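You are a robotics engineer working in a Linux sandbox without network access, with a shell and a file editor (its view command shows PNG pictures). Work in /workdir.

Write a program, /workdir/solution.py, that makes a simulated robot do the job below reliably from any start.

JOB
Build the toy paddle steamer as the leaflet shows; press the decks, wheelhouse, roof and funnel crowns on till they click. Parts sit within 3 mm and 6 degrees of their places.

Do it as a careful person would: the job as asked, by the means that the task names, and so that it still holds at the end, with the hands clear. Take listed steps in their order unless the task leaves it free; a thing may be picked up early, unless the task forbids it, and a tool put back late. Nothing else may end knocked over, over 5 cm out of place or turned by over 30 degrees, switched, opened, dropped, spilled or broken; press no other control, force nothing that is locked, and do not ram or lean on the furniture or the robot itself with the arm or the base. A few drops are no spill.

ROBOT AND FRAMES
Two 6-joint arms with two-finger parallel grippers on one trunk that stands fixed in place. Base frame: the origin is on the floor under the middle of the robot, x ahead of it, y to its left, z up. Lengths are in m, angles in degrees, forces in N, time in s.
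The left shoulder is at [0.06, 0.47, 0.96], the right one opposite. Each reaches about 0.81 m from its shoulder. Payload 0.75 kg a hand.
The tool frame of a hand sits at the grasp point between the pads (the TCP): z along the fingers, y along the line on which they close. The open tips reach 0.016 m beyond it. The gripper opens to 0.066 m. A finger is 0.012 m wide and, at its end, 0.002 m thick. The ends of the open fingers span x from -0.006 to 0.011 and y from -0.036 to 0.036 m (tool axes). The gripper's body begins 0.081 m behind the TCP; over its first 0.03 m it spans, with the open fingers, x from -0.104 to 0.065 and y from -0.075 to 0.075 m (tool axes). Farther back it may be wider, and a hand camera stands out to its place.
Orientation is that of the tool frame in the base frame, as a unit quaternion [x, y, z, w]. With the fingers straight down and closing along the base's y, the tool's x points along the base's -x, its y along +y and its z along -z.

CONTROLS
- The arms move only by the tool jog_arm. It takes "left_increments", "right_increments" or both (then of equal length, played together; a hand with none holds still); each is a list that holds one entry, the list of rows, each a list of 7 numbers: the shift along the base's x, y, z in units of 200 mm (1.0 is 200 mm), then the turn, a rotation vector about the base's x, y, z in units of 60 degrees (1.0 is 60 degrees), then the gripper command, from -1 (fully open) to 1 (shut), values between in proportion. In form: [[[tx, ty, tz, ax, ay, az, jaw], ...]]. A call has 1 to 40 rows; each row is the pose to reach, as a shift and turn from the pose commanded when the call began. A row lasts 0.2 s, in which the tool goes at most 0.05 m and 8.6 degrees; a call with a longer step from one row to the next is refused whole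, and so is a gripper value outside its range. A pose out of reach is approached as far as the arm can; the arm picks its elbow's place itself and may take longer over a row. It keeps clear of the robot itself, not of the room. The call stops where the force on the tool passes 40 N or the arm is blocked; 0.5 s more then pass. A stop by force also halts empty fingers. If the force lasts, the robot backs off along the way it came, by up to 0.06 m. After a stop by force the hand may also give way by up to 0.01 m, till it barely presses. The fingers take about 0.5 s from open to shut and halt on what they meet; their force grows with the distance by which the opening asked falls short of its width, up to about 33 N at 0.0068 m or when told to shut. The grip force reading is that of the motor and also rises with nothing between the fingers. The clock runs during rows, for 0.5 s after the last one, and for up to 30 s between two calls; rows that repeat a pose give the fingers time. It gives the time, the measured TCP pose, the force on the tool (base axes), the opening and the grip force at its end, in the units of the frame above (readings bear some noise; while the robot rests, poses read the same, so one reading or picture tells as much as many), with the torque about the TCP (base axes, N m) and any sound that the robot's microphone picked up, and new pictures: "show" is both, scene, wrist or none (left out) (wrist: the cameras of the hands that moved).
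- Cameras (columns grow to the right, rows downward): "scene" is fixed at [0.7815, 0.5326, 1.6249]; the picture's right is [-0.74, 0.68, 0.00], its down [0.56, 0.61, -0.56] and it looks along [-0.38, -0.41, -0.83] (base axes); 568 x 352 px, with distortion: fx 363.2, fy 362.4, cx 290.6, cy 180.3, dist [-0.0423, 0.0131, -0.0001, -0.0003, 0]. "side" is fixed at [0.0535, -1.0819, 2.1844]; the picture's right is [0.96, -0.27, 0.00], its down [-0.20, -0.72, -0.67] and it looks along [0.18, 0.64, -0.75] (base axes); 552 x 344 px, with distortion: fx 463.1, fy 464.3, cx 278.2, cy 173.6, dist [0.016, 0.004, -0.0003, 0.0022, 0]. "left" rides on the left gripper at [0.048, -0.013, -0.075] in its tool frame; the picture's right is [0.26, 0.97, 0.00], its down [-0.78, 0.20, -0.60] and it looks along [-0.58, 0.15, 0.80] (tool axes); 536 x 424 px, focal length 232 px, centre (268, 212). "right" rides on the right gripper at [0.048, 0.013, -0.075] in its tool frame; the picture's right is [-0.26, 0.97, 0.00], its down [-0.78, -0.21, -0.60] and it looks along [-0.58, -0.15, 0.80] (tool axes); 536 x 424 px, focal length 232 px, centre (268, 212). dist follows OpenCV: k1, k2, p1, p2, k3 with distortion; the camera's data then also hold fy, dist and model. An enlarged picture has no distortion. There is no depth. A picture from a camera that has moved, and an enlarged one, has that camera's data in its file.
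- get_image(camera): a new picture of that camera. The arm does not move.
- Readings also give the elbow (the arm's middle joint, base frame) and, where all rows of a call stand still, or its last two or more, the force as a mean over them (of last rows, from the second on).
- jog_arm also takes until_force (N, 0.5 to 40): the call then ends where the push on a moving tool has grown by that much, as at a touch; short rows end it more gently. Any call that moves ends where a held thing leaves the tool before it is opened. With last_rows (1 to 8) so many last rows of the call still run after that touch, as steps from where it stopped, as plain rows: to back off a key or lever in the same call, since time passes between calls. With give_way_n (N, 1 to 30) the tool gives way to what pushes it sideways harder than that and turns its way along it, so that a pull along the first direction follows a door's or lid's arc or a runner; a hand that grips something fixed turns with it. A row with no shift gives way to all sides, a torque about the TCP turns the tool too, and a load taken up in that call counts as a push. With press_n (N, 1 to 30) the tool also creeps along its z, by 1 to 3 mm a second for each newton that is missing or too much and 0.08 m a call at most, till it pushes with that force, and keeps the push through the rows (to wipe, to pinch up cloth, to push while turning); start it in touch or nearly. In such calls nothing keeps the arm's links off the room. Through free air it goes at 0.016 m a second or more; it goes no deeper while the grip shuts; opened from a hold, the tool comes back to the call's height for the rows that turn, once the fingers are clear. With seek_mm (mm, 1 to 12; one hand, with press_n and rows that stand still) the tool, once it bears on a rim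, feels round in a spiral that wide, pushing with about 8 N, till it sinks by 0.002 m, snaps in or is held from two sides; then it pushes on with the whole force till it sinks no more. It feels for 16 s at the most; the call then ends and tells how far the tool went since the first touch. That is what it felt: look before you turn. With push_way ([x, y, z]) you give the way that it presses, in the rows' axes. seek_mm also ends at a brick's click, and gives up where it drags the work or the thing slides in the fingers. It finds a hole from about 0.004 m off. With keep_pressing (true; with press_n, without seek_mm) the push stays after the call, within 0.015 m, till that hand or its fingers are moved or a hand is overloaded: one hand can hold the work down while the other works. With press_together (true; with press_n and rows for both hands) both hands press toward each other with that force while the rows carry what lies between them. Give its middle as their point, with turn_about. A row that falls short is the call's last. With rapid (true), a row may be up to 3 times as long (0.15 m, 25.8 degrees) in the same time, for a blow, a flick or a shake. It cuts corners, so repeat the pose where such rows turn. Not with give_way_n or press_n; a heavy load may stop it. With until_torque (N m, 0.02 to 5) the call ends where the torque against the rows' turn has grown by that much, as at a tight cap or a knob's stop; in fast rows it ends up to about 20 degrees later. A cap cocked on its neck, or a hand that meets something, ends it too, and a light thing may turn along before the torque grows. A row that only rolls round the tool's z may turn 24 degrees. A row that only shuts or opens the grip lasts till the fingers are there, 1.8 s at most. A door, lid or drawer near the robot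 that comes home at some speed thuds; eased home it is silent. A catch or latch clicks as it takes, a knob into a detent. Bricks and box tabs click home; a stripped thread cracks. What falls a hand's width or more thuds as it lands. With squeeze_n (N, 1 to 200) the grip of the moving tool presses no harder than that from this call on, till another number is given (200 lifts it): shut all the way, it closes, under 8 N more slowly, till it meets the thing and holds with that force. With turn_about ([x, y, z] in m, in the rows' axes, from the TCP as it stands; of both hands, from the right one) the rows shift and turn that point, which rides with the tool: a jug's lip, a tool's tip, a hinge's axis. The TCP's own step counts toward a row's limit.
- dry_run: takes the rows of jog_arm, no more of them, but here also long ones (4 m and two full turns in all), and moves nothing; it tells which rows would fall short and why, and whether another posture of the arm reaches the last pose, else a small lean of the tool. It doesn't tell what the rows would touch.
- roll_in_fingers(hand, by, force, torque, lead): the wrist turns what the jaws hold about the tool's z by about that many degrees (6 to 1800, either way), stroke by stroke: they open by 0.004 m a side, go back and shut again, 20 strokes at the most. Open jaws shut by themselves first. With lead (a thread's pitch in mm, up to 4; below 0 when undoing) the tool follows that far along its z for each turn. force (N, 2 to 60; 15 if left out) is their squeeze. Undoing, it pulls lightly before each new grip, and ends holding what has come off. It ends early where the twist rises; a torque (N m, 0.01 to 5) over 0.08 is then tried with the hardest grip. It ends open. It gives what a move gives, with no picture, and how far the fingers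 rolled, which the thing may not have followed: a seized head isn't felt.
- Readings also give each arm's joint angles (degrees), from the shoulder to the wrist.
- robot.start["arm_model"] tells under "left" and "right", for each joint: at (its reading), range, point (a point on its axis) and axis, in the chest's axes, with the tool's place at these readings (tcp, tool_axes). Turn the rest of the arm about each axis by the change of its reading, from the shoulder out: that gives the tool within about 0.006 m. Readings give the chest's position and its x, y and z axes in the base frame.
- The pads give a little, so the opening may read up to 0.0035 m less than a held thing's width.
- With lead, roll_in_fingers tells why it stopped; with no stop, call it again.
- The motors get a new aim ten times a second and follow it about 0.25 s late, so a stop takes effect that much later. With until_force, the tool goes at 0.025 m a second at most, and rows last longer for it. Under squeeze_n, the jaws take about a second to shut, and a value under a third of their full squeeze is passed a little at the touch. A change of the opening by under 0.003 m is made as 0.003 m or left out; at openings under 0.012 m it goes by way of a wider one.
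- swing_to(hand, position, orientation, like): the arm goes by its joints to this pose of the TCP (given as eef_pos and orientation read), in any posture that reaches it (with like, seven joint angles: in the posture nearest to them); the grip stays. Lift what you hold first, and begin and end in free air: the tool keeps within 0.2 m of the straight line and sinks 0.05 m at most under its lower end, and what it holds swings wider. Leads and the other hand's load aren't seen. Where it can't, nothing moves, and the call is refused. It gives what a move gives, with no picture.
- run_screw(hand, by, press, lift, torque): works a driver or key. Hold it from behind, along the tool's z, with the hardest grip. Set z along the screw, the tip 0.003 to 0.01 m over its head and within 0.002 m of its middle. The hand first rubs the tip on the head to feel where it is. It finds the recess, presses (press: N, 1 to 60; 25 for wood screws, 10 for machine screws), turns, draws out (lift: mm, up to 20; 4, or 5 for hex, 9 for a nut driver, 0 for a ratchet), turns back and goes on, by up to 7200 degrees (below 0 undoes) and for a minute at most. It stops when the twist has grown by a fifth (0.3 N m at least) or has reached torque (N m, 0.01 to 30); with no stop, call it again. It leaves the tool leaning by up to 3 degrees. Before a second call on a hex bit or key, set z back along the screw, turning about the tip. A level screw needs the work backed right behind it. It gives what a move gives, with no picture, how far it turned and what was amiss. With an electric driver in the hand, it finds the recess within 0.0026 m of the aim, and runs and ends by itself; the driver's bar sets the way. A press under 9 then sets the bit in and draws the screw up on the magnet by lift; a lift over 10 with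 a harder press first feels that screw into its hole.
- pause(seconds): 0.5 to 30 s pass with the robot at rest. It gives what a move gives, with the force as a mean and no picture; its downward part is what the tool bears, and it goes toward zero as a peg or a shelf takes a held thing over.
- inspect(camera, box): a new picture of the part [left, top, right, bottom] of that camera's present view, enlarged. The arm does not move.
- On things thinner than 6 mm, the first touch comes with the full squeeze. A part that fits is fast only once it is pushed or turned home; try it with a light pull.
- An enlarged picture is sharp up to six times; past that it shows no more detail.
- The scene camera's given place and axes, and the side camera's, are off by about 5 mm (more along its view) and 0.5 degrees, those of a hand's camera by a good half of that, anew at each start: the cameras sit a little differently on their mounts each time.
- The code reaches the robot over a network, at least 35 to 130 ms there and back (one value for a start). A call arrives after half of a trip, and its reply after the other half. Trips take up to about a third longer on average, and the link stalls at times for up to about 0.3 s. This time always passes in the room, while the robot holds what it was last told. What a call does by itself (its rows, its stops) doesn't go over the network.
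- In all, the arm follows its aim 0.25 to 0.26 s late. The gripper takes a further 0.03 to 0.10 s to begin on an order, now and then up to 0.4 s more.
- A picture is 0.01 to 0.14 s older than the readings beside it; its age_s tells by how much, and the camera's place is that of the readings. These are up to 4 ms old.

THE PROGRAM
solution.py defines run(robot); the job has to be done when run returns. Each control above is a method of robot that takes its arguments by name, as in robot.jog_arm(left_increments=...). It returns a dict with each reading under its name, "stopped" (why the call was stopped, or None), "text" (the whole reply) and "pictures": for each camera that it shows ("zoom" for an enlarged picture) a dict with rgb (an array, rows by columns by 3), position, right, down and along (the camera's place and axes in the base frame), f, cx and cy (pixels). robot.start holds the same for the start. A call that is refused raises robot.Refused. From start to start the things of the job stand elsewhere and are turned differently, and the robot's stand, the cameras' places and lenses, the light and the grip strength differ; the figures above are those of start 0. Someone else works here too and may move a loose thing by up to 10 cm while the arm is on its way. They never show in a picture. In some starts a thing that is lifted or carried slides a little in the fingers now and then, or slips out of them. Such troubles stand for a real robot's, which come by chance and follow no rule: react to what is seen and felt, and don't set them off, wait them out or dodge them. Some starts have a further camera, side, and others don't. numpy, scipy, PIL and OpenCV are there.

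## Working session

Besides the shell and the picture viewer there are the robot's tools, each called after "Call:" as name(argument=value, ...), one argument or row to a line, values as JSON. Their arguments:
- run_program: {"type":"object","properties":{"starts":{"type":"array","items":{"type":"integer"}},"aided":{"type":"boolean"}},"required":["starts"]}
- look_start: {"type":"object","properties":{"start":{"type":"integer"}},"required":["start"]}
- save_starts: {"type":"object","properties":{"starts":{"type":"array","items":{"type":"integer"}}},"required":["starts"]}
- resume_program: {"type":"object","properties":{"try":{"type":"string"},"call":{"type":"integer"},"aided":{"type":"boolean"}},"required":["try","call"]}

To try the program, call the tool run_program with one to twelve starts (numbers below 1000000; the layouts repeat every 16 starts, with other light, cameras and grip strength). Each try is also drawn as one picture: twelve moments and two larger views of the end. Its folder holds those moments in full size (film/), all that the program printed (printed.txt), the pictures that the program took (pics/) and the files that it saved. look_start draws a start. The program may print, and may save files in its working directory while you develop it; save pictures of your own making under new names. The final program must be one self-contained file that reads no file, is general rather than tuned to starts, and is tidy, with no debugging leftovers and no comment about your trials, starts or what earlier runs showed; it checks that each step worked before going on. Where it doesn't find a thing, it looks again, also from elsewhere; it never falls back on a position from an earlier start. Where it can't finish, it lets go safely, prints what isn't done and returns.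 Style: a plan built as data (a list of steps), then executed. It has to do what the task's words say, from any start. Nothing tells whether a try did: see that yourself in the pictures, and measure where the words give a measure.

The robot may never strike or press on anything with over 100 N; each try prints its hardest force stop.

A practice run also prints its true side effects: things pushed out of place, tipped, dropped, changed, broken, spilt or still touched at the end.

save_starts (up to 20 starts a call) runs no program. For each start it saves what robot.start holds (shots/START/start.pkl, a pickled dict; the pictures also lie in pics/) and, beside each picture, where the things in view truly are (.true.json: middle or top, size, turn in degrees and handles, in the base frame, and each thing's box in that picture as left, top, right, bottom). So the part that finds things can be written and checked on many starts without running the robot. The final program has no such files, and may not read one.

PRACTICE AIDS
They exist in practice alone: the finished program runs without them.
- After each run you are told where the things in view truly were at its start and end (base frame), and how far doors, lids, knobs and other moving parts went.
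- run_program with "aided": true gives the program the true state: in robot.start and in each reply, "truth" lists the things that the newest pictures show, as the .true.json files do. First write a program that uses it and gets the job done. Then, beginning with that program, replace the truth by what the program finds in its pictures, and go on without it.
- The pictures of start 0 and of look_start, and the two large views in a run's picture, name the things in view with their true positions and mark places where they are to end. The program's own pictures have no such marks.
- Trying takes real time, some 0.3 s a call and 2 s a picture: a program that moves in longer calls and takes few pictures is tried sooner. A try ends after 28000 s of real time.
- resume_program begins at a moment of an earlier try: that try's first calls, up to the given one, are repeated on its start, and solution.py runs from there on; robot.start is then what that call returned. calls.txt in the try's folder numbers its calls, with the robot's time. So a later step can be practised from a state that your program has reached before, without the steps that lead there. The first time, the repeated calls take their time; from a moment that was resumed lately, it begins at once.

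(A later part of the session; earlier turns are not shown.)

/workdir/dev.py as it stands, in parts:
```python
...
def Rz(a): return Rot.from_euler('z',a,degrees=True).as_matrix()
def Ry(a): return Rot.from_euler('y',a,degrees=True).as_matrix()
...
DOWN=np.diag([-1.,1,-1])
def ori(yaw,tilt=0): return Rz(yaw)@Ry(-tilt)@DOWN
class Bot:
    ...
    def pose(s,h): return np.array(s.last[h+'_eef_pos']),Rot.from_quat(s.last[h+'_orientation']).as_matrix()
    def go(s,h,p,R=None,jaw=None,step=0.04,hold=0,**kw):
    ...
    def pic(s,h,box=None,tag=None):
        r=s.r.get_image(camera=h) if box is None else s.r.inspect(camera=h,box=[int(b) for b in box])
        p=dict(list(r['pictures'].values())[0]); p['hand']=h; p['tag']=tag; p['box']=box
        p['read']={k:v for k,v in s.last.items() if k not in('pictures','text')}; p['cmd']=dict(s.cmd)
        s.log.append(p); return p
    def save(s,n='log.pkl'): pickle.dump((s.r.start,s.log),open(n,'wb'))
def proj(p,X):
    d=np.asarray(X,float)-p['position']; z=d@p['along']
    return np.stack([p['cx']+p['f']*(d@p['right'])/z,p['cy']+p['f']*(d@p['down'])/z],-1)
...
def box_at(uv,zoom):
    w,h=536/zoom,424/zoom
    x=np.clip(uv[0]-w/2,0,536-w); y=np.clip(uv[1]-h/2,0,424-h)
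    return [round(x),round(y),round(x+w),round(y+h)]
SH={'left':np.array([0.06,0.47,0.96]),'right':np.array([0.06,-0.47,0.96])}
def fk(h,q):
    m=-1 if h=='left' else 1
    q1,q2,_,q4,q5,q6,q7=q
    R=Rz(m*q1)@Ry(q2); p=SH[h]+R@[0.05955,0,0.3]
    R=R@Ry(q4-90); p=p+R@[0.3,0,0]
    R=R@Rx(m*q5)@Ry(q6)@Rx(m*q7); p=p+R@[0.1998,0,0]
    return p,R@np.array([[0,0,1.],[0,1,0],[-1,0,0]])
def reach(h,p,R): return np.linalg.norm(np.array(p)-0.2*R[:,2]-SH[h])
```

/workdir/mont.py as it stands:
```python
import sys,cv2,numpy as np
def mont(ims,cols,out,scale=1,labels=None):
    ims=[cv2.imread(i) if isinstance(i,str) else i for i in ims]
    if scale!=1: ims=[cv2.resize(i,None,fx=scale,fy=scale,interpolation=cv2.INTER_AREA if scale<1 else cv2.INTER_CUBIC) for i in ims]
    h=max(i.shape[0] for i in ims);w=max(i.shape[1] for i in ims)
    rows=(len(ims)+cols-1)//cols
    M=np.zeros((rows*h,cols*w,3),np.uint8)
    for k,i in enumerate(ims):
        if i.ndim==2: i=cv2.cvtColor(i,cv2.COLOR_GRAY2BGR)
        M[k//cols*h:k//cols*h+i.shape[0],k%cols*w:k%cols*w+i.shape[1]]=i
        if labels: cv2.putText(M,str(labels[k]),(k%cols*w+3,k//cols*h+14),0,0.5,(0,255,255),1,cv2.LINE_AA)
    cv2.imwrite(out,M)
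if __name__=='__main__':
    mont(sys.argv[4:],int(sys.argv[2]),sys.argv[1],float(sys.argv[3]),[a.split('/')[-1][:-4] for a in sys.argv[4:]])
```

```bash
cd /workdir; python3 - <<'E'
from dev import *
from mont import mont
st,log=pickle.load(open('runs/006_start7/log.pkl','rb'))
w=[p for p in log if p['box'] is None]
mont([p['rgb'][:300,:,::-1] for p in w],8,'v/a.png',0.45,[f"{2*i} {p['tag']}" for i,p in enumerate(w)])
for i,p in enumerate(w):
    h=p['hand'];r=p['read']; e=(np.array(r[h+'_eef_pos'])-p['cmd'][h][0])*1000
    a=np.degrees((Rot.from_quat(r[h+'_orientation'])*Rot.from_matrix(p['cmd'][h][1]).inv()).as_rotvec())
    if i%3==0: print(2*i,p['tag'],e.round(1),a.round(1),r[h+'_contact_force'],r[h+'_joint angles'],r[h+'_eef_pos'][2])
E
```

```text
0 crown [-3.4  2.4  7. ] [ 0.8  0.8 -0.1] [1.3, 1.7, -0.3] [30.6, 15.8, 0.0, 120.4, 1.8, 44.1, -1.3] 0.816
6 crown [-35.    5.    9.5] [  8.7  -5.1 -64.1] [1.8, 0.5, -1.5] [31.8, 1.6, 0.0, 154.8, -176.1, 10.9, 176.0] 0.8185
12 house [-35.2   1.1   5.3] [  6.9  -4.8 -64.7] [0.9, 1.8, -2.4] [55.5, 21.3, 0.0, 125.3, -62.9, 45.2, 140.5] 0.8143
18 upper [-122.5  -57.3   11.1] [-21.2 -27.5   1.6] [-1.1, -0.4, 0.8] [62.8, 32.8, 0.0, 117.2, -67.8, 67.7, 144.5] 0.8201
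24 roof [-66.9 -78.5  13.4] [ 13.9 -55.3 -29.4] [0.8, -1.9, 1.0] [77.1, 21.6, 0.0, 139.5, -88.0, 54.8, 138.8] 0.8224
30 roof [-58.7 -53.8  10.3] [ 28.2 -20.3 -50.3] [0.0, 1.5, -2.8] [48.8, 17.0, 0.0, 156.8, -175.5, 49.9, 157.8] 0.8193
36 wheel [-55.4 -61.    3.8] [  0.4 -29.3 -51.7] [1.4, 2.3, -1.7] [80.1, 38.0, 0.0, 108.8, -74.9, 65.1, 128.1] 0.8128
42 bow [-54.4 -58.6   9.1] [-38.5  -6.1 -26.7] [-2.2, -4.8, 1.1] [60.7, 70.3, 0.0, 33.6, -42.8, 116.5, 95.9] 0.8276
48 mid [-57.7 -62.3   7. ] [ -6.9 -32.2 -47.8] [-0.4, -3.2, 1.4] [70.4, 48.2, 0.0, 85.7, -73.5, 67.4, 107.7] 0.816
54 funnel [-29.2 -82.2   0.9] [ 37.3 -17.7 -49.8] [0.5, 1.3, -3.7] [57.3, 32.9, 0.0, 123.8, -175.4, 38.7, 154.0] 0.8099
60 motor [-1.2  4.3 -2.8] [ 0.2  0.9 -0.1] [1.7, -2.3, -2.1] [54.4, 15.9, 0.0, 134.5, 168.6, 4.8, -169.1] 0.8062
66 pillar [-114.6   -8.3    0.9] [-33.   11.1 -12.5] [-1.9, 0.1, 0.7] [27.0, 32.6, 0.0, 121.4, 74.8, 63.4, -154.7] 0.8099
72 stern [-99.7  13.7   1.7] [-78.6  23.9 -82.7] [-4.8, 1.7, 1.5] [26.4, 65.0, 0.0, 57.4, 52.6, 111.4, -116.5] 0.8157
78 stern [-96.1   3.8  -3. ] [-20.6 -47.6 -63.3] [1.8, 0.0, -2.6] [45.5, 36.5, 0.0, 137.4, 174.8, 67.3, -167.1] 0.8105
84 mid [-94.2  -9.    0.9] [-50.8  -1.4 -21. ] [3.2, -1.5, -0.8] [37.7, 45.7, 0.0, 118.4, 133.1, 70.6, -144.1] 0.8099
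90 ring [-99.7   2.2   6.2] [-20.1  58.2 -51.9] [-1.8, 0.3, 0.9] [22.1, 45.6, 0.0, 94.5, 28.8, 116.6, -133.8] 0.8652
96 saloon [-108.2   27.5    7. ] [-94.4  14.5 -48.5] [-2.6, -0.6, 3.1] [-4.6, 47.4, 0.0, 102.1, 50.0, 112.5, -110.4] 0.866
102 saloon [-115.6   27.7    6.2] [-40.6 -67.3 -74.2] [0.7, 1.4, 0.9] [-12.2, 44.2, 0.0, 156.6, 104.0, 99.0, -169.7] 0.8652
108 main [-98.9  -8.7   6.3] [-75.8 -30.1 -26.8] [0.8, 0.5, 0.8] [-23.9, 51.2, 0.0, 139.9, 91.6, 107.5, -148.4] 0.8653
114 mast [-130.4   18.6    3.5] [-36.6  86.  -49.3] [-0.4, 0.8, -0.2] [2.7, 53.6, 0.0, 108.9, 14.3, 124.1, -128.0] 0.8625
120 flag [-121.1   44.4    6.3] [-116.8   33.6  -45.2] [-0.7, -1.2, 1.7] [-10.1, 56.2, 0.0, 126.4, 26.6, 113.7, -135.4] 0.8653
126 flag [-67.2  53.2   4.6] [-116.   -38.6  -97.3] [1.1, 0.8, -0.4] [-16.3, 58.2, 0.0, 129.9, 37.0, 111.5, -137.7] 0.8636
```

View /workdir/v/a.png

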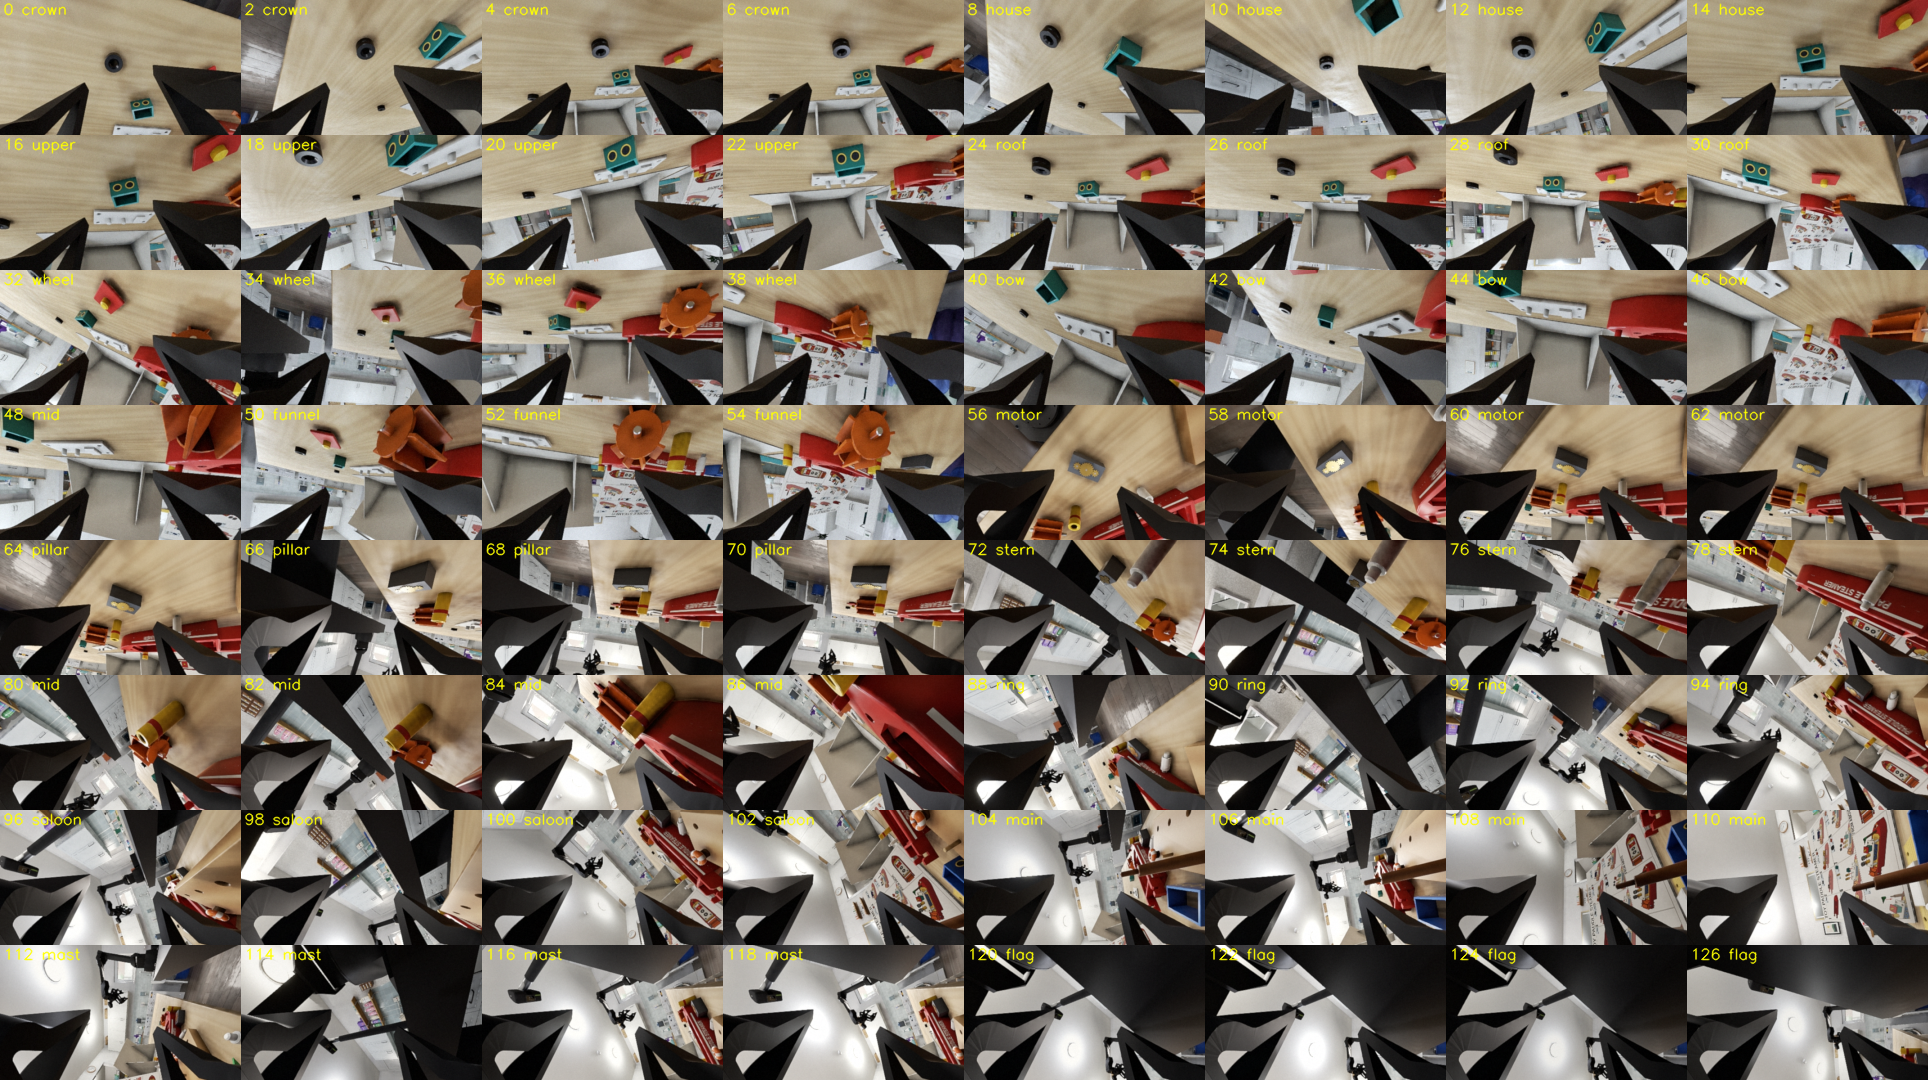

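```bash
cd /workdir; cat >> dev.py <<'E'
L1=np.hypot(0.05955,0.3); A1=np.degrees(np.arctan2(0.05955,0.3))
def ik(h,p,R):
    m=-1 if h=='left' else 1
    w=np.array(p)-0.1998*R[:,2]-SH[h]; d=np.linalg.norm(w)
    if d>L1+0.3-1e-4: return None
    a=np.degrees(np.arctan2(w[1],w[0])); el=np.degrees(np.arcsin(w[2]/d))
    bend=np.degrees(np.arccos((d*d-L1*L1-0.09)/(0.6*L1))); up=np.degrees(np.arccos((d*d+L1*L1-0.09)/(2*d*L1)))
    q2=90-A1-el-up; q4=bend+A1
    W=(Rz(a)@Ry(q2+q4-90)).T@R@np.array([[0,0,1.],[0,1,0],[-1,0,0]]).T
    e=Rot.from_matrix(W).as_euler('XYX',degrees=True)
    return np.array([m*a,q2,0,q4,m*e[0],e[1],m*e[2]])
E
cat > solution.py <<'E'
import sys; sys.path.insert(0,'/workdir')
from dev import *
np.set_printoptions(suppress=True,linewidth=200)
def run(robot):
    b=Bot(robot); h='right'
    def rep(t):
        p,R=b.pose(h); q=np.array(b.last[h+'_joint angles']); qc=ik(h,*b.cmd[h])
        print(f'{t:10s}',b.last['t'],((p-P)*1000).round(1),'err',((p-b.cmd[h][0])*1000).round(1),np.degrees(Rot.from_matrix(R@b.cmd[h][1].T).as_rotvec()).round(1),'dq',np.delete(q-qc,2).round(2),b.last[h+'_contact_force'])
    P=np.array([0.45,-0.15,0.88]); R=ori(40,0)
    b.go(h,P,R); rep('arrive')
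    b.last=robot.pause(seconds=1); rep('pause')
    b.last=robot.pause(seconds=3); rep('pause')
    b.go(h,P,R,hold=5); rep('hold')
    b.go(h,P,R,hold=15); rep('hold')
    for ax in (0,2):
        e=np.eye(3)[ax]*0.001
        for k in [1,2,3,4,6,8,10,11,12,11,10,8,6,4,2,1,0]:
            b.go(h,P+k*e); rep(f'{ax} {k}')
    for rep_ in range(3):
      for amp,n in((0.012,16),(0.008,30)):
        b.go(h,P+np.random.uniform(-.03,.03,3)); b.go(h,P); rep('back')
        q0=ik(h,P,R); rows=[]
        for i in range(n):
            a=(1-i/n)*(1 if i//2%2 else -1)*amp/0.01
            p1,R1=fk(h,q0+a*np.array([1,1,0,1,1.5,1.5,1.5]))
            rows.append([*((p1-P)/0.2),*(np.degrees(Rot.from_matrix(R1@R.T).as_rotvec())/60),-1])
        rows.append([0]*6+[-1])
        b.last=robot.jog_arm(right_increments=[[[float(x) for x in r] for r in rows]]); rep('dither')
    r=b.go(h,[0.6,0.0,1.0]); print({k:v for k,v in r.items() if 'left' not in k and k!='text'}); print(r['text'][-400:])
E
```

```text
(no output)
```

Call:
run_program(
  starts=[7],
)

```text
start 7: the program ran to its end; ended at 82 s after 58 calls; force stops 0; side effects: none; picture: runs/007_start7/film.png
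truly, at the start (base frame, m): boat hull middle [0.467, 0.041, 0.758], turned -91.0 degrees; ballast bar middle [0.54, 0.149, 0.741], turned 88.0 degrees; clockwork motor middle [0.31, 0.111, 0.744], turned -151.0 degrees; paddle wheel middle [0.37, -0.023, 0.758], turned -74.0 degrees; deck pillar middle [0.421, 0.4, 0.754], turned -17.0 degrees; deck pillar middle [0.395, 0.156, 0.754], turned -79.0 degrees; deck pillar middle [0.256, 0.369, 0.754], turned 18.0 degrees; deck pillar middle [0.554, 0.069, 0.754], turned 136.0 degrees; boat funnel middle [0.364, 0.045, 0.756], turned 171.0 degrees; boat funnel middle [0.555, 0.006, 0.756], turned 166.0 degrees; boat saloon middle [0.442, 0.327, 0.747], turned -88.0 degrees; boat mast middle [0.372, 0.383, 0.785], turned -90.0 degrees; boat flag middle [0.294, 0.368, 0.743], turned 72.0 degrees; life ring middle [0.373, 0.253, 0.763], turned -90.0 degrees; main deck middle [0.514, 0.385, 0.743], turned 98.0 degrees; funnel crown middle [0.553, -0.429, 0.741], turned -112.0 degrees
truly, at the end (base frame, m): boat hull middle [0.467, 0.041, 0.758], turned -91.0 degrees; ballast bar middle [0.54, 0.149, 0.741], turned 88.0 degrees; clockwork motor middle [0.31, 0.111, 0.744], turned -151.0 degrees; paddle wheel middle [0.37, -0.023, 0.758], turned -74.0 degrees; deck pillar middle [0.421, 0.4, 0.754], turned -17.0 degrees; deck pillar middle [0.395, 0.156, 0.754], turned -79.0 degrees; deck pillar middle [0.256, 0.369, 0.754], turned 18.0 degrees; deck pillar middle [0.554, 0.069, 0.754], turned 136.0 degrees; boat funnel middle [0.364, 0.045, 0.756], turned 171.0 degrees; boat funnel middle [0.555, 0.006, 0.756], turned 166.0 degrees; boat saloon middle [0.442, 0.327, 0.747], turned -88.0 degrees; boat mast middle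 [0.372, 0.383, 0.785], turned -90.0 degrees; boat flag middle [0.294, 0.368, 0.743], turned 72.0 degrees; life ring middle [0.373, 0.253, 0.763], turned -90.0 degrees; main deck middle [0.514, 0.385, 0.743], turned 98.0 degrees; funnel crown middle [0.553, -0.429, 0.741], turned -112.0 degrees

dither     44.0 [-3.  -2.4  0.3] err [-3.  -2.4  0.3] [0.4 1.4 0.1] dq [-0.37 -0.2   0.37  1.1   0.73 -0.97] [-0.6, 0.2, 0.7]
back       45.5 [-5.9 -0.8  4. ] err [-5.9 -0.8  4. ] [0.5 1.2 0.1] dq [-0.07 -0.9   0.87  1.1   0.63 -0.47] [-2.3, -2.2, -0.2]
dither     52.3 [-2.6 -0.9  0.7] err [-2.6 -0.9  0.7] [ 0.7  1.1 -0. ] dq [-0.37 -0.3   0.47  1.3   0.33 -0.87] [1.5, 1.0, 0.7]
back       53.8 [-3.  -1.7 -5.9] err [-3.  -1.7 -5.9] [0.4 1.6 0.3] dq [-0.47  0.5   0.27  1.3   0.33 -1.17] [3.0, 3.3, 0.0]
dither     57.8 [-2.8 -4.6 -0.2] err [-2.8 -4.6 -0.2] [ 0.4  1.5 -0. ] dq [-0.77 -0.3   0.67  1.4   0.73 -1.17] [-1.6, -1.1, 0.0]
back       59.4 [-3.5 -3.5 -0.9] err [-3.5 -3.5 -0.9] [ 0.5  1.4 -0. ] dq [-0.57 -0.4   0.87  1.4   0.33 -1.07] [-3.5, -1.9, 0.6]
dither     66.1 [-3. -3.  1.] err [-3. -3.  1.] [ 0.4  1.4 -0. ] dq [-0.47 -0.3   0.37  1.2   0.83 -0.87] [0.3, 0.2, -0.2]
back       68.1 [-4.6 -3.1  3.6] err [-4.6 -3.1  3.6] [ 0.4  1.2 -0.1] dq [-0.37 -0.8   0.77  1.2   0.83 -0.67] [-2.3, -2.6, -0.5]
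dither     72.1 [-5.  -1.9 -2.9] err [-5.  -1.9 -2.9] [ 0.3  1.9 -0. ] dq [-0.37  0.2   0.37  1.5   0.93 -0.87] [0.1, 0.9, -0.9]
back       73.7 [-4.4 -4.9 -6.1] err [-4.4 -4.9 -6.1] [0.1 2.  0.1] dq [-0.67  0.2   0.87  1.5   0.43 -1.37] [-1.3, -0.3, -1.5]
dither     80.4 [-3.2 -3.7 -2.3] err [-3.2 -3.7 -2.3] [ 0.2  1.4 -0. ] dq [-0.57  0.    0.57  1.1   0.53 -0.97] [0.4, 0.4, -0.4]
{'stopped': None, 't': 81.7, 'right_eef_pos': [0.5068, -0.101, 0.9262], 'right_orientation': [-0.342, 0.94, 0.007, -0.008], 'right_contact_force': [-2.5, -2.4, -0.1], 'right_moment': [-0.01, -0.02, 0.04], 'right_opening': 0.066, 'right_grasp_force': 0.0, 'right_joint angles': [39.2, 59.7, 0.0, 17.7, 1.1, 103.3, -0.5], 'right_elbow': [0.2841, -0.2871, 1.0601], 'right hand out of reach, approached as far as the arm can': 'row 3 (row 3: the arm is stretched; short by 0.013 m and 0.0 degrees)', "right joints allow a turn about the tool's z of": [170.0, -170.0], 'chest position': [0.0001, 0.0002, 0.9601], 'chest axes': [[1.0, 0.0, 0.0], [0.0, 1.0, 0.0], [0.0, 0.0, 1.0]], 'pictures': {}}

right_joint angles: [39.2, 59.7, 0.0, 17.7, 1.1, 103.3, -0.5]
right_elbow: [0.2841, -0.2871, 1.0601]
right hand out of reach, approached as far as the arm can: row 3 (row 3: the arm is stretched; short by 0.013 m and 0.0 degrees)
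right joints allow a turn about the tool's z of: [170.0, -170.0]
chest position: [0.0001, 0.0002, 0.9601]
chest axes: [[1.0, 0.0, 0.0], [0.0, 1.0, 0.0], [0.0, 0.0, 1.0]]
```

```bash
cd /workdir; head -42 runs/007_start7/printed.txt
```

```text
arrive     1.8 [2.1 1.  5.9] err [2.1 1.  5.9] [ 0.9  0.6 -0.2] dq [-0.47  0.   -1.23  1.1   1.13 -0.67] [1.1, 1.1, -0.5]
pause      3.3 [2.1 1.2 5.5] err [2.1 1.2 5.5] [ 1.   0.6 -0. ] dq [-0.47  0.   -1.13  1.1   1.03 -0.87] [0.2, 0.5, 1.7]
pause      6.9 [2.1 1.2 5.5] err [2.1 1.2 5.5] [ 1.   0.6 -0. ] dq [-0.47  0.   -1.13  1.1   1.03 -0.87] [0.1, -0.1, 1.2]
hold       8.7 [2.1 1.2 5.5] err [2.1 1.2 5.5] [ 1.   0.6 -0. ] dq [-0.47  0.   -1.13  1.1   1.03 -0.87] [0.1, 0.1, 0.7]
hold       12.4 [2.1 1.2 5.5] err [2.1 1.2 5.5] [ 1.   0.6 -0. ] dq [-0.47  0.   -1.13  1.1   1.03 -0.87] [0.6, 0.2, 1.5]
0 1        13.2 [2.1 1.2 5.5] err [1.1 1.2 5.5] [ 1.   0.6 -0. ] dq [-0.4  -0.15 -0.85  1.1   0.91 -0.8 ] [0.3, -0.1, 1.0]
0 2        13.9 [1.6 0.6 4.7] err [-0.4  0.6  4.7] [ 0.9  0.7 -0. ] dq [-0.33 -0.31 -0.47  1.1   0.78 -0.73] [0.7, 1.5, 0.2]
0 3        14.7 [1.5 0.5 4.7] err [-1.5  0.5  4.7] [0.9 0.7 0.1] dq [-0.25 -0.47 -0.2   1.1   0.66 -0.85] [-1.2, -0.4, 1.2]
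0 4        15.5 [1.  0.  3.9] err [-3.   0.   3.9] [0.8 0.9 0.2] dq [-0.18 -0.53  0.08  1.1   0.64 -0.78] [-2.8, -1.9, -0.1]
0 6        16.2 [ 1.3 -0.6  3.7] err [-4.7 -0.6  3.7] [0.6 1.  0.2] dq [-0.14 -0.84  0.75  1.1   0.49 -0.74] [-1.1, -2.2, 0.0]
0 8        17.0 [ 2.1 -0.2  3.4] err [-5.9 -0.2  3.4] [0.5 1.  0.2] dq [ 0.   -0.76  0.72  1.1   0.64 -0.6 ] [-3.8, -1.9, 0.8]
0 10       17.8 [ 4.7 -0.6  2.8] err [-5.3 -0.6  2.8] [0.5 1.  0.2] dq [-0.06 -0.69  0.7   1.1   0.59 -0.66] [-2.8, -1.7, 0.6]
0 11       18.6 [ 4.8 -0.5  2.8] err [-6.2 -0.5  2.8] [0.5 1.  0.2] dq [ 0.01 -0.85  0.89  1.1   0.56 -0.59] [-2.8, -3.0, -0.5]
0 12       19.3 [ 7.3 -0.4  2.7] err [-4.7 -0.4  2.7] [0.5 1.  0.2] dq [-0.12 -0.61  0.48  1.1   0.63 -0.72] [-2.9, -2.8, -0.2]
0 11       20.1 [ 7.4 -0.3  2.7] err [-3.6 -0.3  2.7] [0.5 1.  0.2] dq [-0.19 -0.35  0.19  1.1   0.76 -0.79] [-1.7, -2.3, -0.2]
0 10       20.9 [ 7.4 -0.3  2.7] err [-2.6 -0.3  2.7] [0.5 1.  0.2] dq [-0.26 -0.19 -0.1   1.1   0.89 -0.86] [-0.5, -0.7, 1.1]
0 8        21.6 [ 7.1 -0.7  1.5] err [-0.9 -0.7  1.5] [0.5 1.  0.2] dq [-0.4   0.14 -0.48  1.1   0.94 -1.  ] [1.1, 1.2, 0.7]
0 6        22.4 [ 6.3 -1.3 -0.3] err [ 0.3 -1.3 -0.3] [0.4 1.2 0.2] dq [-0.54  0.46 -0.65  1.1   0.99 -1.14] [2.1, 1.1, 0.5]
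0 4        23.2 [ 4.1 -3.1 -3.8] err [ 0.1 -3.1 -3.8] [0.  1.6 0.2] dq [-0.68  0.77 -0.52  1.1   1.04 -1.28] [3.7, 2.1, -0.9]
0 2        23.9 [ 2.3 -3.9 -6.5] err [ 0.3 -3.9 -6.5] [-0.   1.7  0.1] dq [-0.83  0.89 -0.27  1.1   0.78 -1.33] [4.7, 2.8, -0.7]
0 1        24.7 [ 1.5 -3.7 -6.7] err [ 0.5 -3.7 -6.7] [-0.   1.7  0.1] dq [-0.8   1.05 -0.45  1.1   0.81 -1.3 ] [3.5, 1.9, -0.3]
0 0        25.5 [ 0.6 -4.3 -6. ] err [ 0.6 -4.3 -6. ] [-0.   1.7  0.1] dq [-0.87  0.9  -0.43  1.1   0.93 -1.37] [3.1, 2.8, -1.4]
2 1        26.2 [ 0.2 -3.8 -5.6] err [ 0.2 -3.8 -6.6] [-0.   1.7  0.1] dq [-0.77  0.97 -0.34  1.1   0.68 -1.27] [4.3, 2.0, -0.7]
2 2        27.0 [-0.2 -3.9 -4.3] err [-0.2 -3.9 -6.3] [0.  1.6 0.1] dq [-0.77  0.73  0.04  1.1   0.62 -1.27] [3.0, 2.8, -0.5]
2 3        27.8 [-0.2 -3.9 -3.9] err [-0.2 -3.9 -6.9] [0.  1.6 0.1] dq [-0.77  0.8   0.13  1.1   0.47 -1.27] [3.1, 1.7, 0.3]
2 4        28.5 [-1.5 -4.6 -2.8] err [-1.5 -4.6 -6.8] [-0.   1.7  0.1] dq [-0.77  0.56  0.42  1.1   0.32 -1.27] [2.8, 3.3, -1.9]
2 6        29.3 [-2.2 -5.4 -0.9] err [-2.2 -5.4 -6.9] [-0.   1.8  0.1] dq [-0.77  0.49  0.59  1.1   0.42 -1.27] [2.6, 1.4, -0.3]
2 8        30.1 [-3.3 -5.3 -0.7] err [-3.3 -5.3 -8.7] [-0.2  1.9  0.1] dq [-0.67  0.51  0.77  1.1   0.31 -1.17] [1.8, 1.2, -1.3]
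2 10       30.8 [-4.  -5.7  0.6] err [-4.  -5.7 -9.4] [-0.2  2.   0.1] dq [-0.67  0.54  0.96  1.1   0.31 -1.17] [1.9, 0.9, -1.9]
2 11       31.6 [-4.4 -6.2  0.5] err [ -4.4  -6.2 -10.5] [-0.4  2.3  0.1] dq [-0.67  0.6   1.05  1.1   0.35 -1.17] [-0.4, 0.8, -1.3]
2 12       32.4 [-4.6 -6.1  1.4] err [ -4.6  -6.1 -10.6] [-0.4  2.3  0.1] dq [-0.67  0.66  1.04  1.1   0.4  -1.17] [0.3, 0.1, -1.2]
2 11       33.1 [-4.6 -6.1  1.4] err [-4.6 -6.1 -9.6] [-0.4  2.3  0.1] dq [-0.67  0.6   0.95  1.1   0.55 -1.17] [0.4, 0.5, -1.6]
2 10       33.9 [-4.6 -6.1  1.4] err [-4.6 -6.1 -8.6] [-0.4  2.3  0.1] dq [-0.67  0.54  0.86  1.1   0.71 -1.17] [0.6, 0.6, -0.3]
2 8        34.7 [-3.7 -5.6  1.3] err [-3.7 -5.6 -6.7] [-0.2  2.   0.1] dq [-0.67  0.41  0.67  1.1   0.71 -1.17] [0.3, 0.6, -1.8]
2 6        35.4 [-2.9 -4.8  1.5] err [-2.9 -4.8 -4.5] [-0.   1.8  0.1] dq [-0.67  0.29  0.49  1.1   0.72 -1.17] [1.2, 0.1, -1.1]
2 4        36.2 [-1.8 -4.1  1.3] err [-1.8 -4.1 -2.7] [0.2 1.5 0.1] dq [-0.67  0.16  0.32  1.1   0.72 -1.17] [0.5, 0.1, -0.2]
2 2        37.0 [-1.6 -3.9  1.2] err [-1.6 -3.9 -0.8] [0.2 1.4 0.1] dq [-0.67  0.03  0.14  1.1   0.82 -1.17] [2.4, 1.5, -0.8]
2 1        37.7 [-1.3 -3.6  1. ] err [-1.3 -3.6  0. ] [0.4 1.4 0.1] dq [-0.67 -0.03  0.06  1.1   0.78 -1.17] [3.4, 1.4, 0.4]
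2 0        38.5 [-1.6 -3.8 -0.3] err [-1.6 -3.8 -0.3] [0.4 1.4 0.1] dq [-0.67 -0.1   0.27  1.1   0.63 -1.17] [2.0, 2.4, -0.3]
back       40.0 [ 1.7 -4.9 -7. ] err [ 1.7 -4.9 -7. ] [0.2 1.7 0.1] dq [-1.07  0.9  -0.13  1.2   0.43 -1.67] [2.2, 2.1, -0.3]
dither     44.0 [-3.  -2.4  0.3] err [-3.  -2.4  0.3] [0.4 1.4 0.1] dq [-0.37 -0.2   0.37  1.1   0.73 -0.97] [-0.6, 0.2, 0.7]
back       45.5 [-5.9 -0.8  4. ] err [-5.9 -0.8  4. ] [0.5 1.2 0.1] dq [-0.07 -0.9   0.87  1.1   0.63 -0.47] [-2.3, -2.2, -0.2]
```

```bash
cd /workdir; cat >> dev.py <<'E'
np.set_printoptions(suppress=True,linewidth=200)
class Bot2(Bot):
    def __init__(s,robot):
        Bot.__init__(s,robot)
        for h in s.cmd: s.cmd[h]=(s.cmd[h][0]+[0,0,0.008],DOWN)
    def play(s,h,qs,**kw):
        p0,R0=s.cmd[h]; rows=[]
        for q in qs:
            p,R=fk(h,q); rows.append([*map(float,(p-p0)/0.2),*map(float,np.degrees(Rot.from_matrix(R@R0.T).as_rotvec())/60),s.jaw[h]])
        s.last=s.r.jog_arm(**{h+'_increments':[rows]},**kw); s.cmd[h]=(p,R)
        odd=[(k,v) for k,v in s.last.items() if 'reach' in k or (k=='stopped' and v)]
        if odd: print(odd)
        return s.last
    def goq(s,h,p,R,hold=0,lift=0,**kw):
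        q0=ik(h,*s.cmd[h]); q1=ik(h,p,R)
        for n in range(1,38):
            qs=[q0+(q1-q0)*i/n-np.array([0,lift*np.sin(np.pi*i/n),0,0,0,0,0]) for i in range(n+1)]; ps=[fk(h,q) for q in qs]
            if all(np.linalg.norm(a[0]-b[0])<0.04 and Rot.from_matrix(a[1]@b[1].T).magnitude()<0.14 for a,b in zip(ps,ps[1:])): break
        return s.play(h,qs[1:]+[q1]*hold,**kw)
E
cat > solution.py <<'E'
import sys; sys.path.insert(0,'/workdir')
from dev import *
Z=0.734
T={'right':[('crown',(0.356,-0.297,.007),3),('house',(0.429,-0.226,.014),3),('upper',(0.516,-0.192,.005),1.6),('roof',(0.345,-0.148,.007),3),('wheel',(0.37,-0.023,.024),2.2),('bow',(0.465,-0.06,.035),1.8),('mid',(0.466,0.02,.025),1.8),('funnel',(0.364,0.045,.022),3)],
'left':[('motor',(0.31,0.111,.01),3),('pillar',(0.395,0.156,.02),3),('stern',(0.47,0.14,.03),1.8),('mid',(0.466,0.06,.025),1.8),('ring',(0.373,0.253,.03),3),('saloon',(0.442,0.327,.013),2.2),('main',(0.514,0.385,.01),1.5),('mast',(0.372,0.383,.06),2),('flag',(0.294,0.368,.009),3.5)]}
def run(robot):
    b=Bot2(robot)
    b.goq('left',[0.33,0.4,1.05],ori(0))
    for h in ('right','left'):
        for n,c,zoom in T[h]:
            c=np.array(c)+[0,0,Z]
            az=np.degrees(np.arctan2(*(c-SH[h])[1::-1]))
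            for dy,tilt,off in((0,0,0.05),(-70,10,0),(0,25,0),(70,10,0),(150,0,-0.01)):
                R=ori(az+dy,tilt)
                p=c-R@[off,0,0.05]
                zmin=Z+(0.13 if n in('saloon','main','mast','flag','ring') else 0.085)
                if p[2]<zmin: p=p-R[:,2]*(zmin-p[2])/-R[2,2]
                q=ik(h,p,R)
                if reach(h,p,R)>0.595 or q[5]<18 or q[5]>120 or abs(q[6])>165 or q[1]>67: print('skip',n,dy); continue
                b.goq(h,p,R,hold=2,lift=3)
                w=b.pic(h,tag=n)
                b.pic(h,box_at(proj(w,c),zoom),tag=n)
        b.goq(h,[0.33,SH[h][1]*0.85,1.05],ori(0))
    b.save()
E
```

```text
(no output)
```

Call:
run_program(
  starts=[7],
)

```text
start 7: the program ran to its end; ended at 269 s after 213 calls; force stops 0; side effects: none; picture: runs/008_start7/film.png
truly, at the start (base frame, m): boat hull middle [0.467, 0.041, 0.758], turned -91.0 degrees; ballast bar middle [0.54, 0.149, 0.741], turned 88.0 degrees; clockwork motor middle [0.31, 0.111, 0.744], turned -151.0 degrees; paddle wheel middle [0.37, -0.023, 0.758], turned -74.0 degrees; deck pillar middle [0.421, 0.4, 0.754], turned -17.0 degrees; deck pillar middle [0.395, 0.156, 0.754], turned -79.0 degrees; deck pillar middle [0.256, 0.369, 0.754], turned 18.0 degrees; deck pillar middle [0.554, 0.069, 0.754], turned 136.0 degrees; boat funnel middle [0.364, 0.045, 0.756], turned 171.0 degrees; boat funnel middle [0.555, 0.006, 0.756], turned 166.0 degrees; boat saloon middle [0.442, 0.327, 0.747], turned -88.0 degrees; boat mast middle [0.372, 0.383, 0.785], turned -90.0 degrees; boat flag middle [0.294, 0.368, 0.743], turned 72.0 degrees; life ring middle [0.373, 0.253, 0.763], turned -90.0 degrees; main deck middle [0.514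, 0.385, 0.743], turned 98.0 degrees; funnel crown middle [0.553, -0.429, 0.741], turned -112.0 degrees
truly, at the end (base frame, m): boat hull middle [0.467, 0.041, 0.758], turned -91.0 degrees; ballast bar middle [0.54, 0.149, 0.741], turned 88.0 degrees; clockwork motor middle [0.31, 0.111, 0.744], turned -151.0 degrees; paddle wheel middle [0.37, -0.023, 0.758], turned -74.0 degrees; deck pillar middle [0.421, 0.4, 0.754], turned -17.0 degrees; deck pillar middle [0.395, 0.156, 0.754], turned -79.0 degrees; deck pillar middle [0.256, 0.369, 0.754], turned 18.0 degrees; boat funnel middle [0.364, 0.045, 0.756], turned 171.0 degrees; boat funnel middle [0.555, 0.006, 0.756], turned 166.0 degrees; boat saloon middle [0.442, 0.327, 0.747], turned -88.0 degrees; boat mast middle [0.372, 0.383, 0.785], turned -90.0 degrees; boat flag middle [0.294, 0.368, 0.743], turned 72.0 degrees; life ring middle [0.373, 0.253, 0.763], turned -90.0 degrees; main deck middle [0.514, 0.385, 0.743], turned 98.0 degrees; funnel crown middle [0.553, -0.429, 0.741], turned -112.0 degrees; funnel crown middle [0.356, -0.297, 0.741], turned -151.0 degrees
skip crown 0
skip house 0
skip roof 0
skip wheel 0
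skip bow 0
skip mid 0
skip mid -70
skip mid 70
skip mid 150
skip funnel 0
skip funnel 150
skip motor 0
skip pillar 0
skip mid 0
skip mast 0
```

```bash
cd /workdir; python3 - <<'E'
from dev import *
from mont import mont
st,log=pickle.load(open('runs/008_start7/log.pkl','rb'))
w=[(i,p) for i,p in enumerate(log) if p['box'] is not None]
for o,ww in (('a',w[:29]),('b',w[29:])):
  mont([p['rgb'][::-1,::-1,::-1] for i,p in ww],6 if o=='a' else 7,f'v/{o}.png',0.6 if o=='a' else 0.53,[f"{i} {p['tag']}" for i,p in ww])
E
```

```text
(no output)
```

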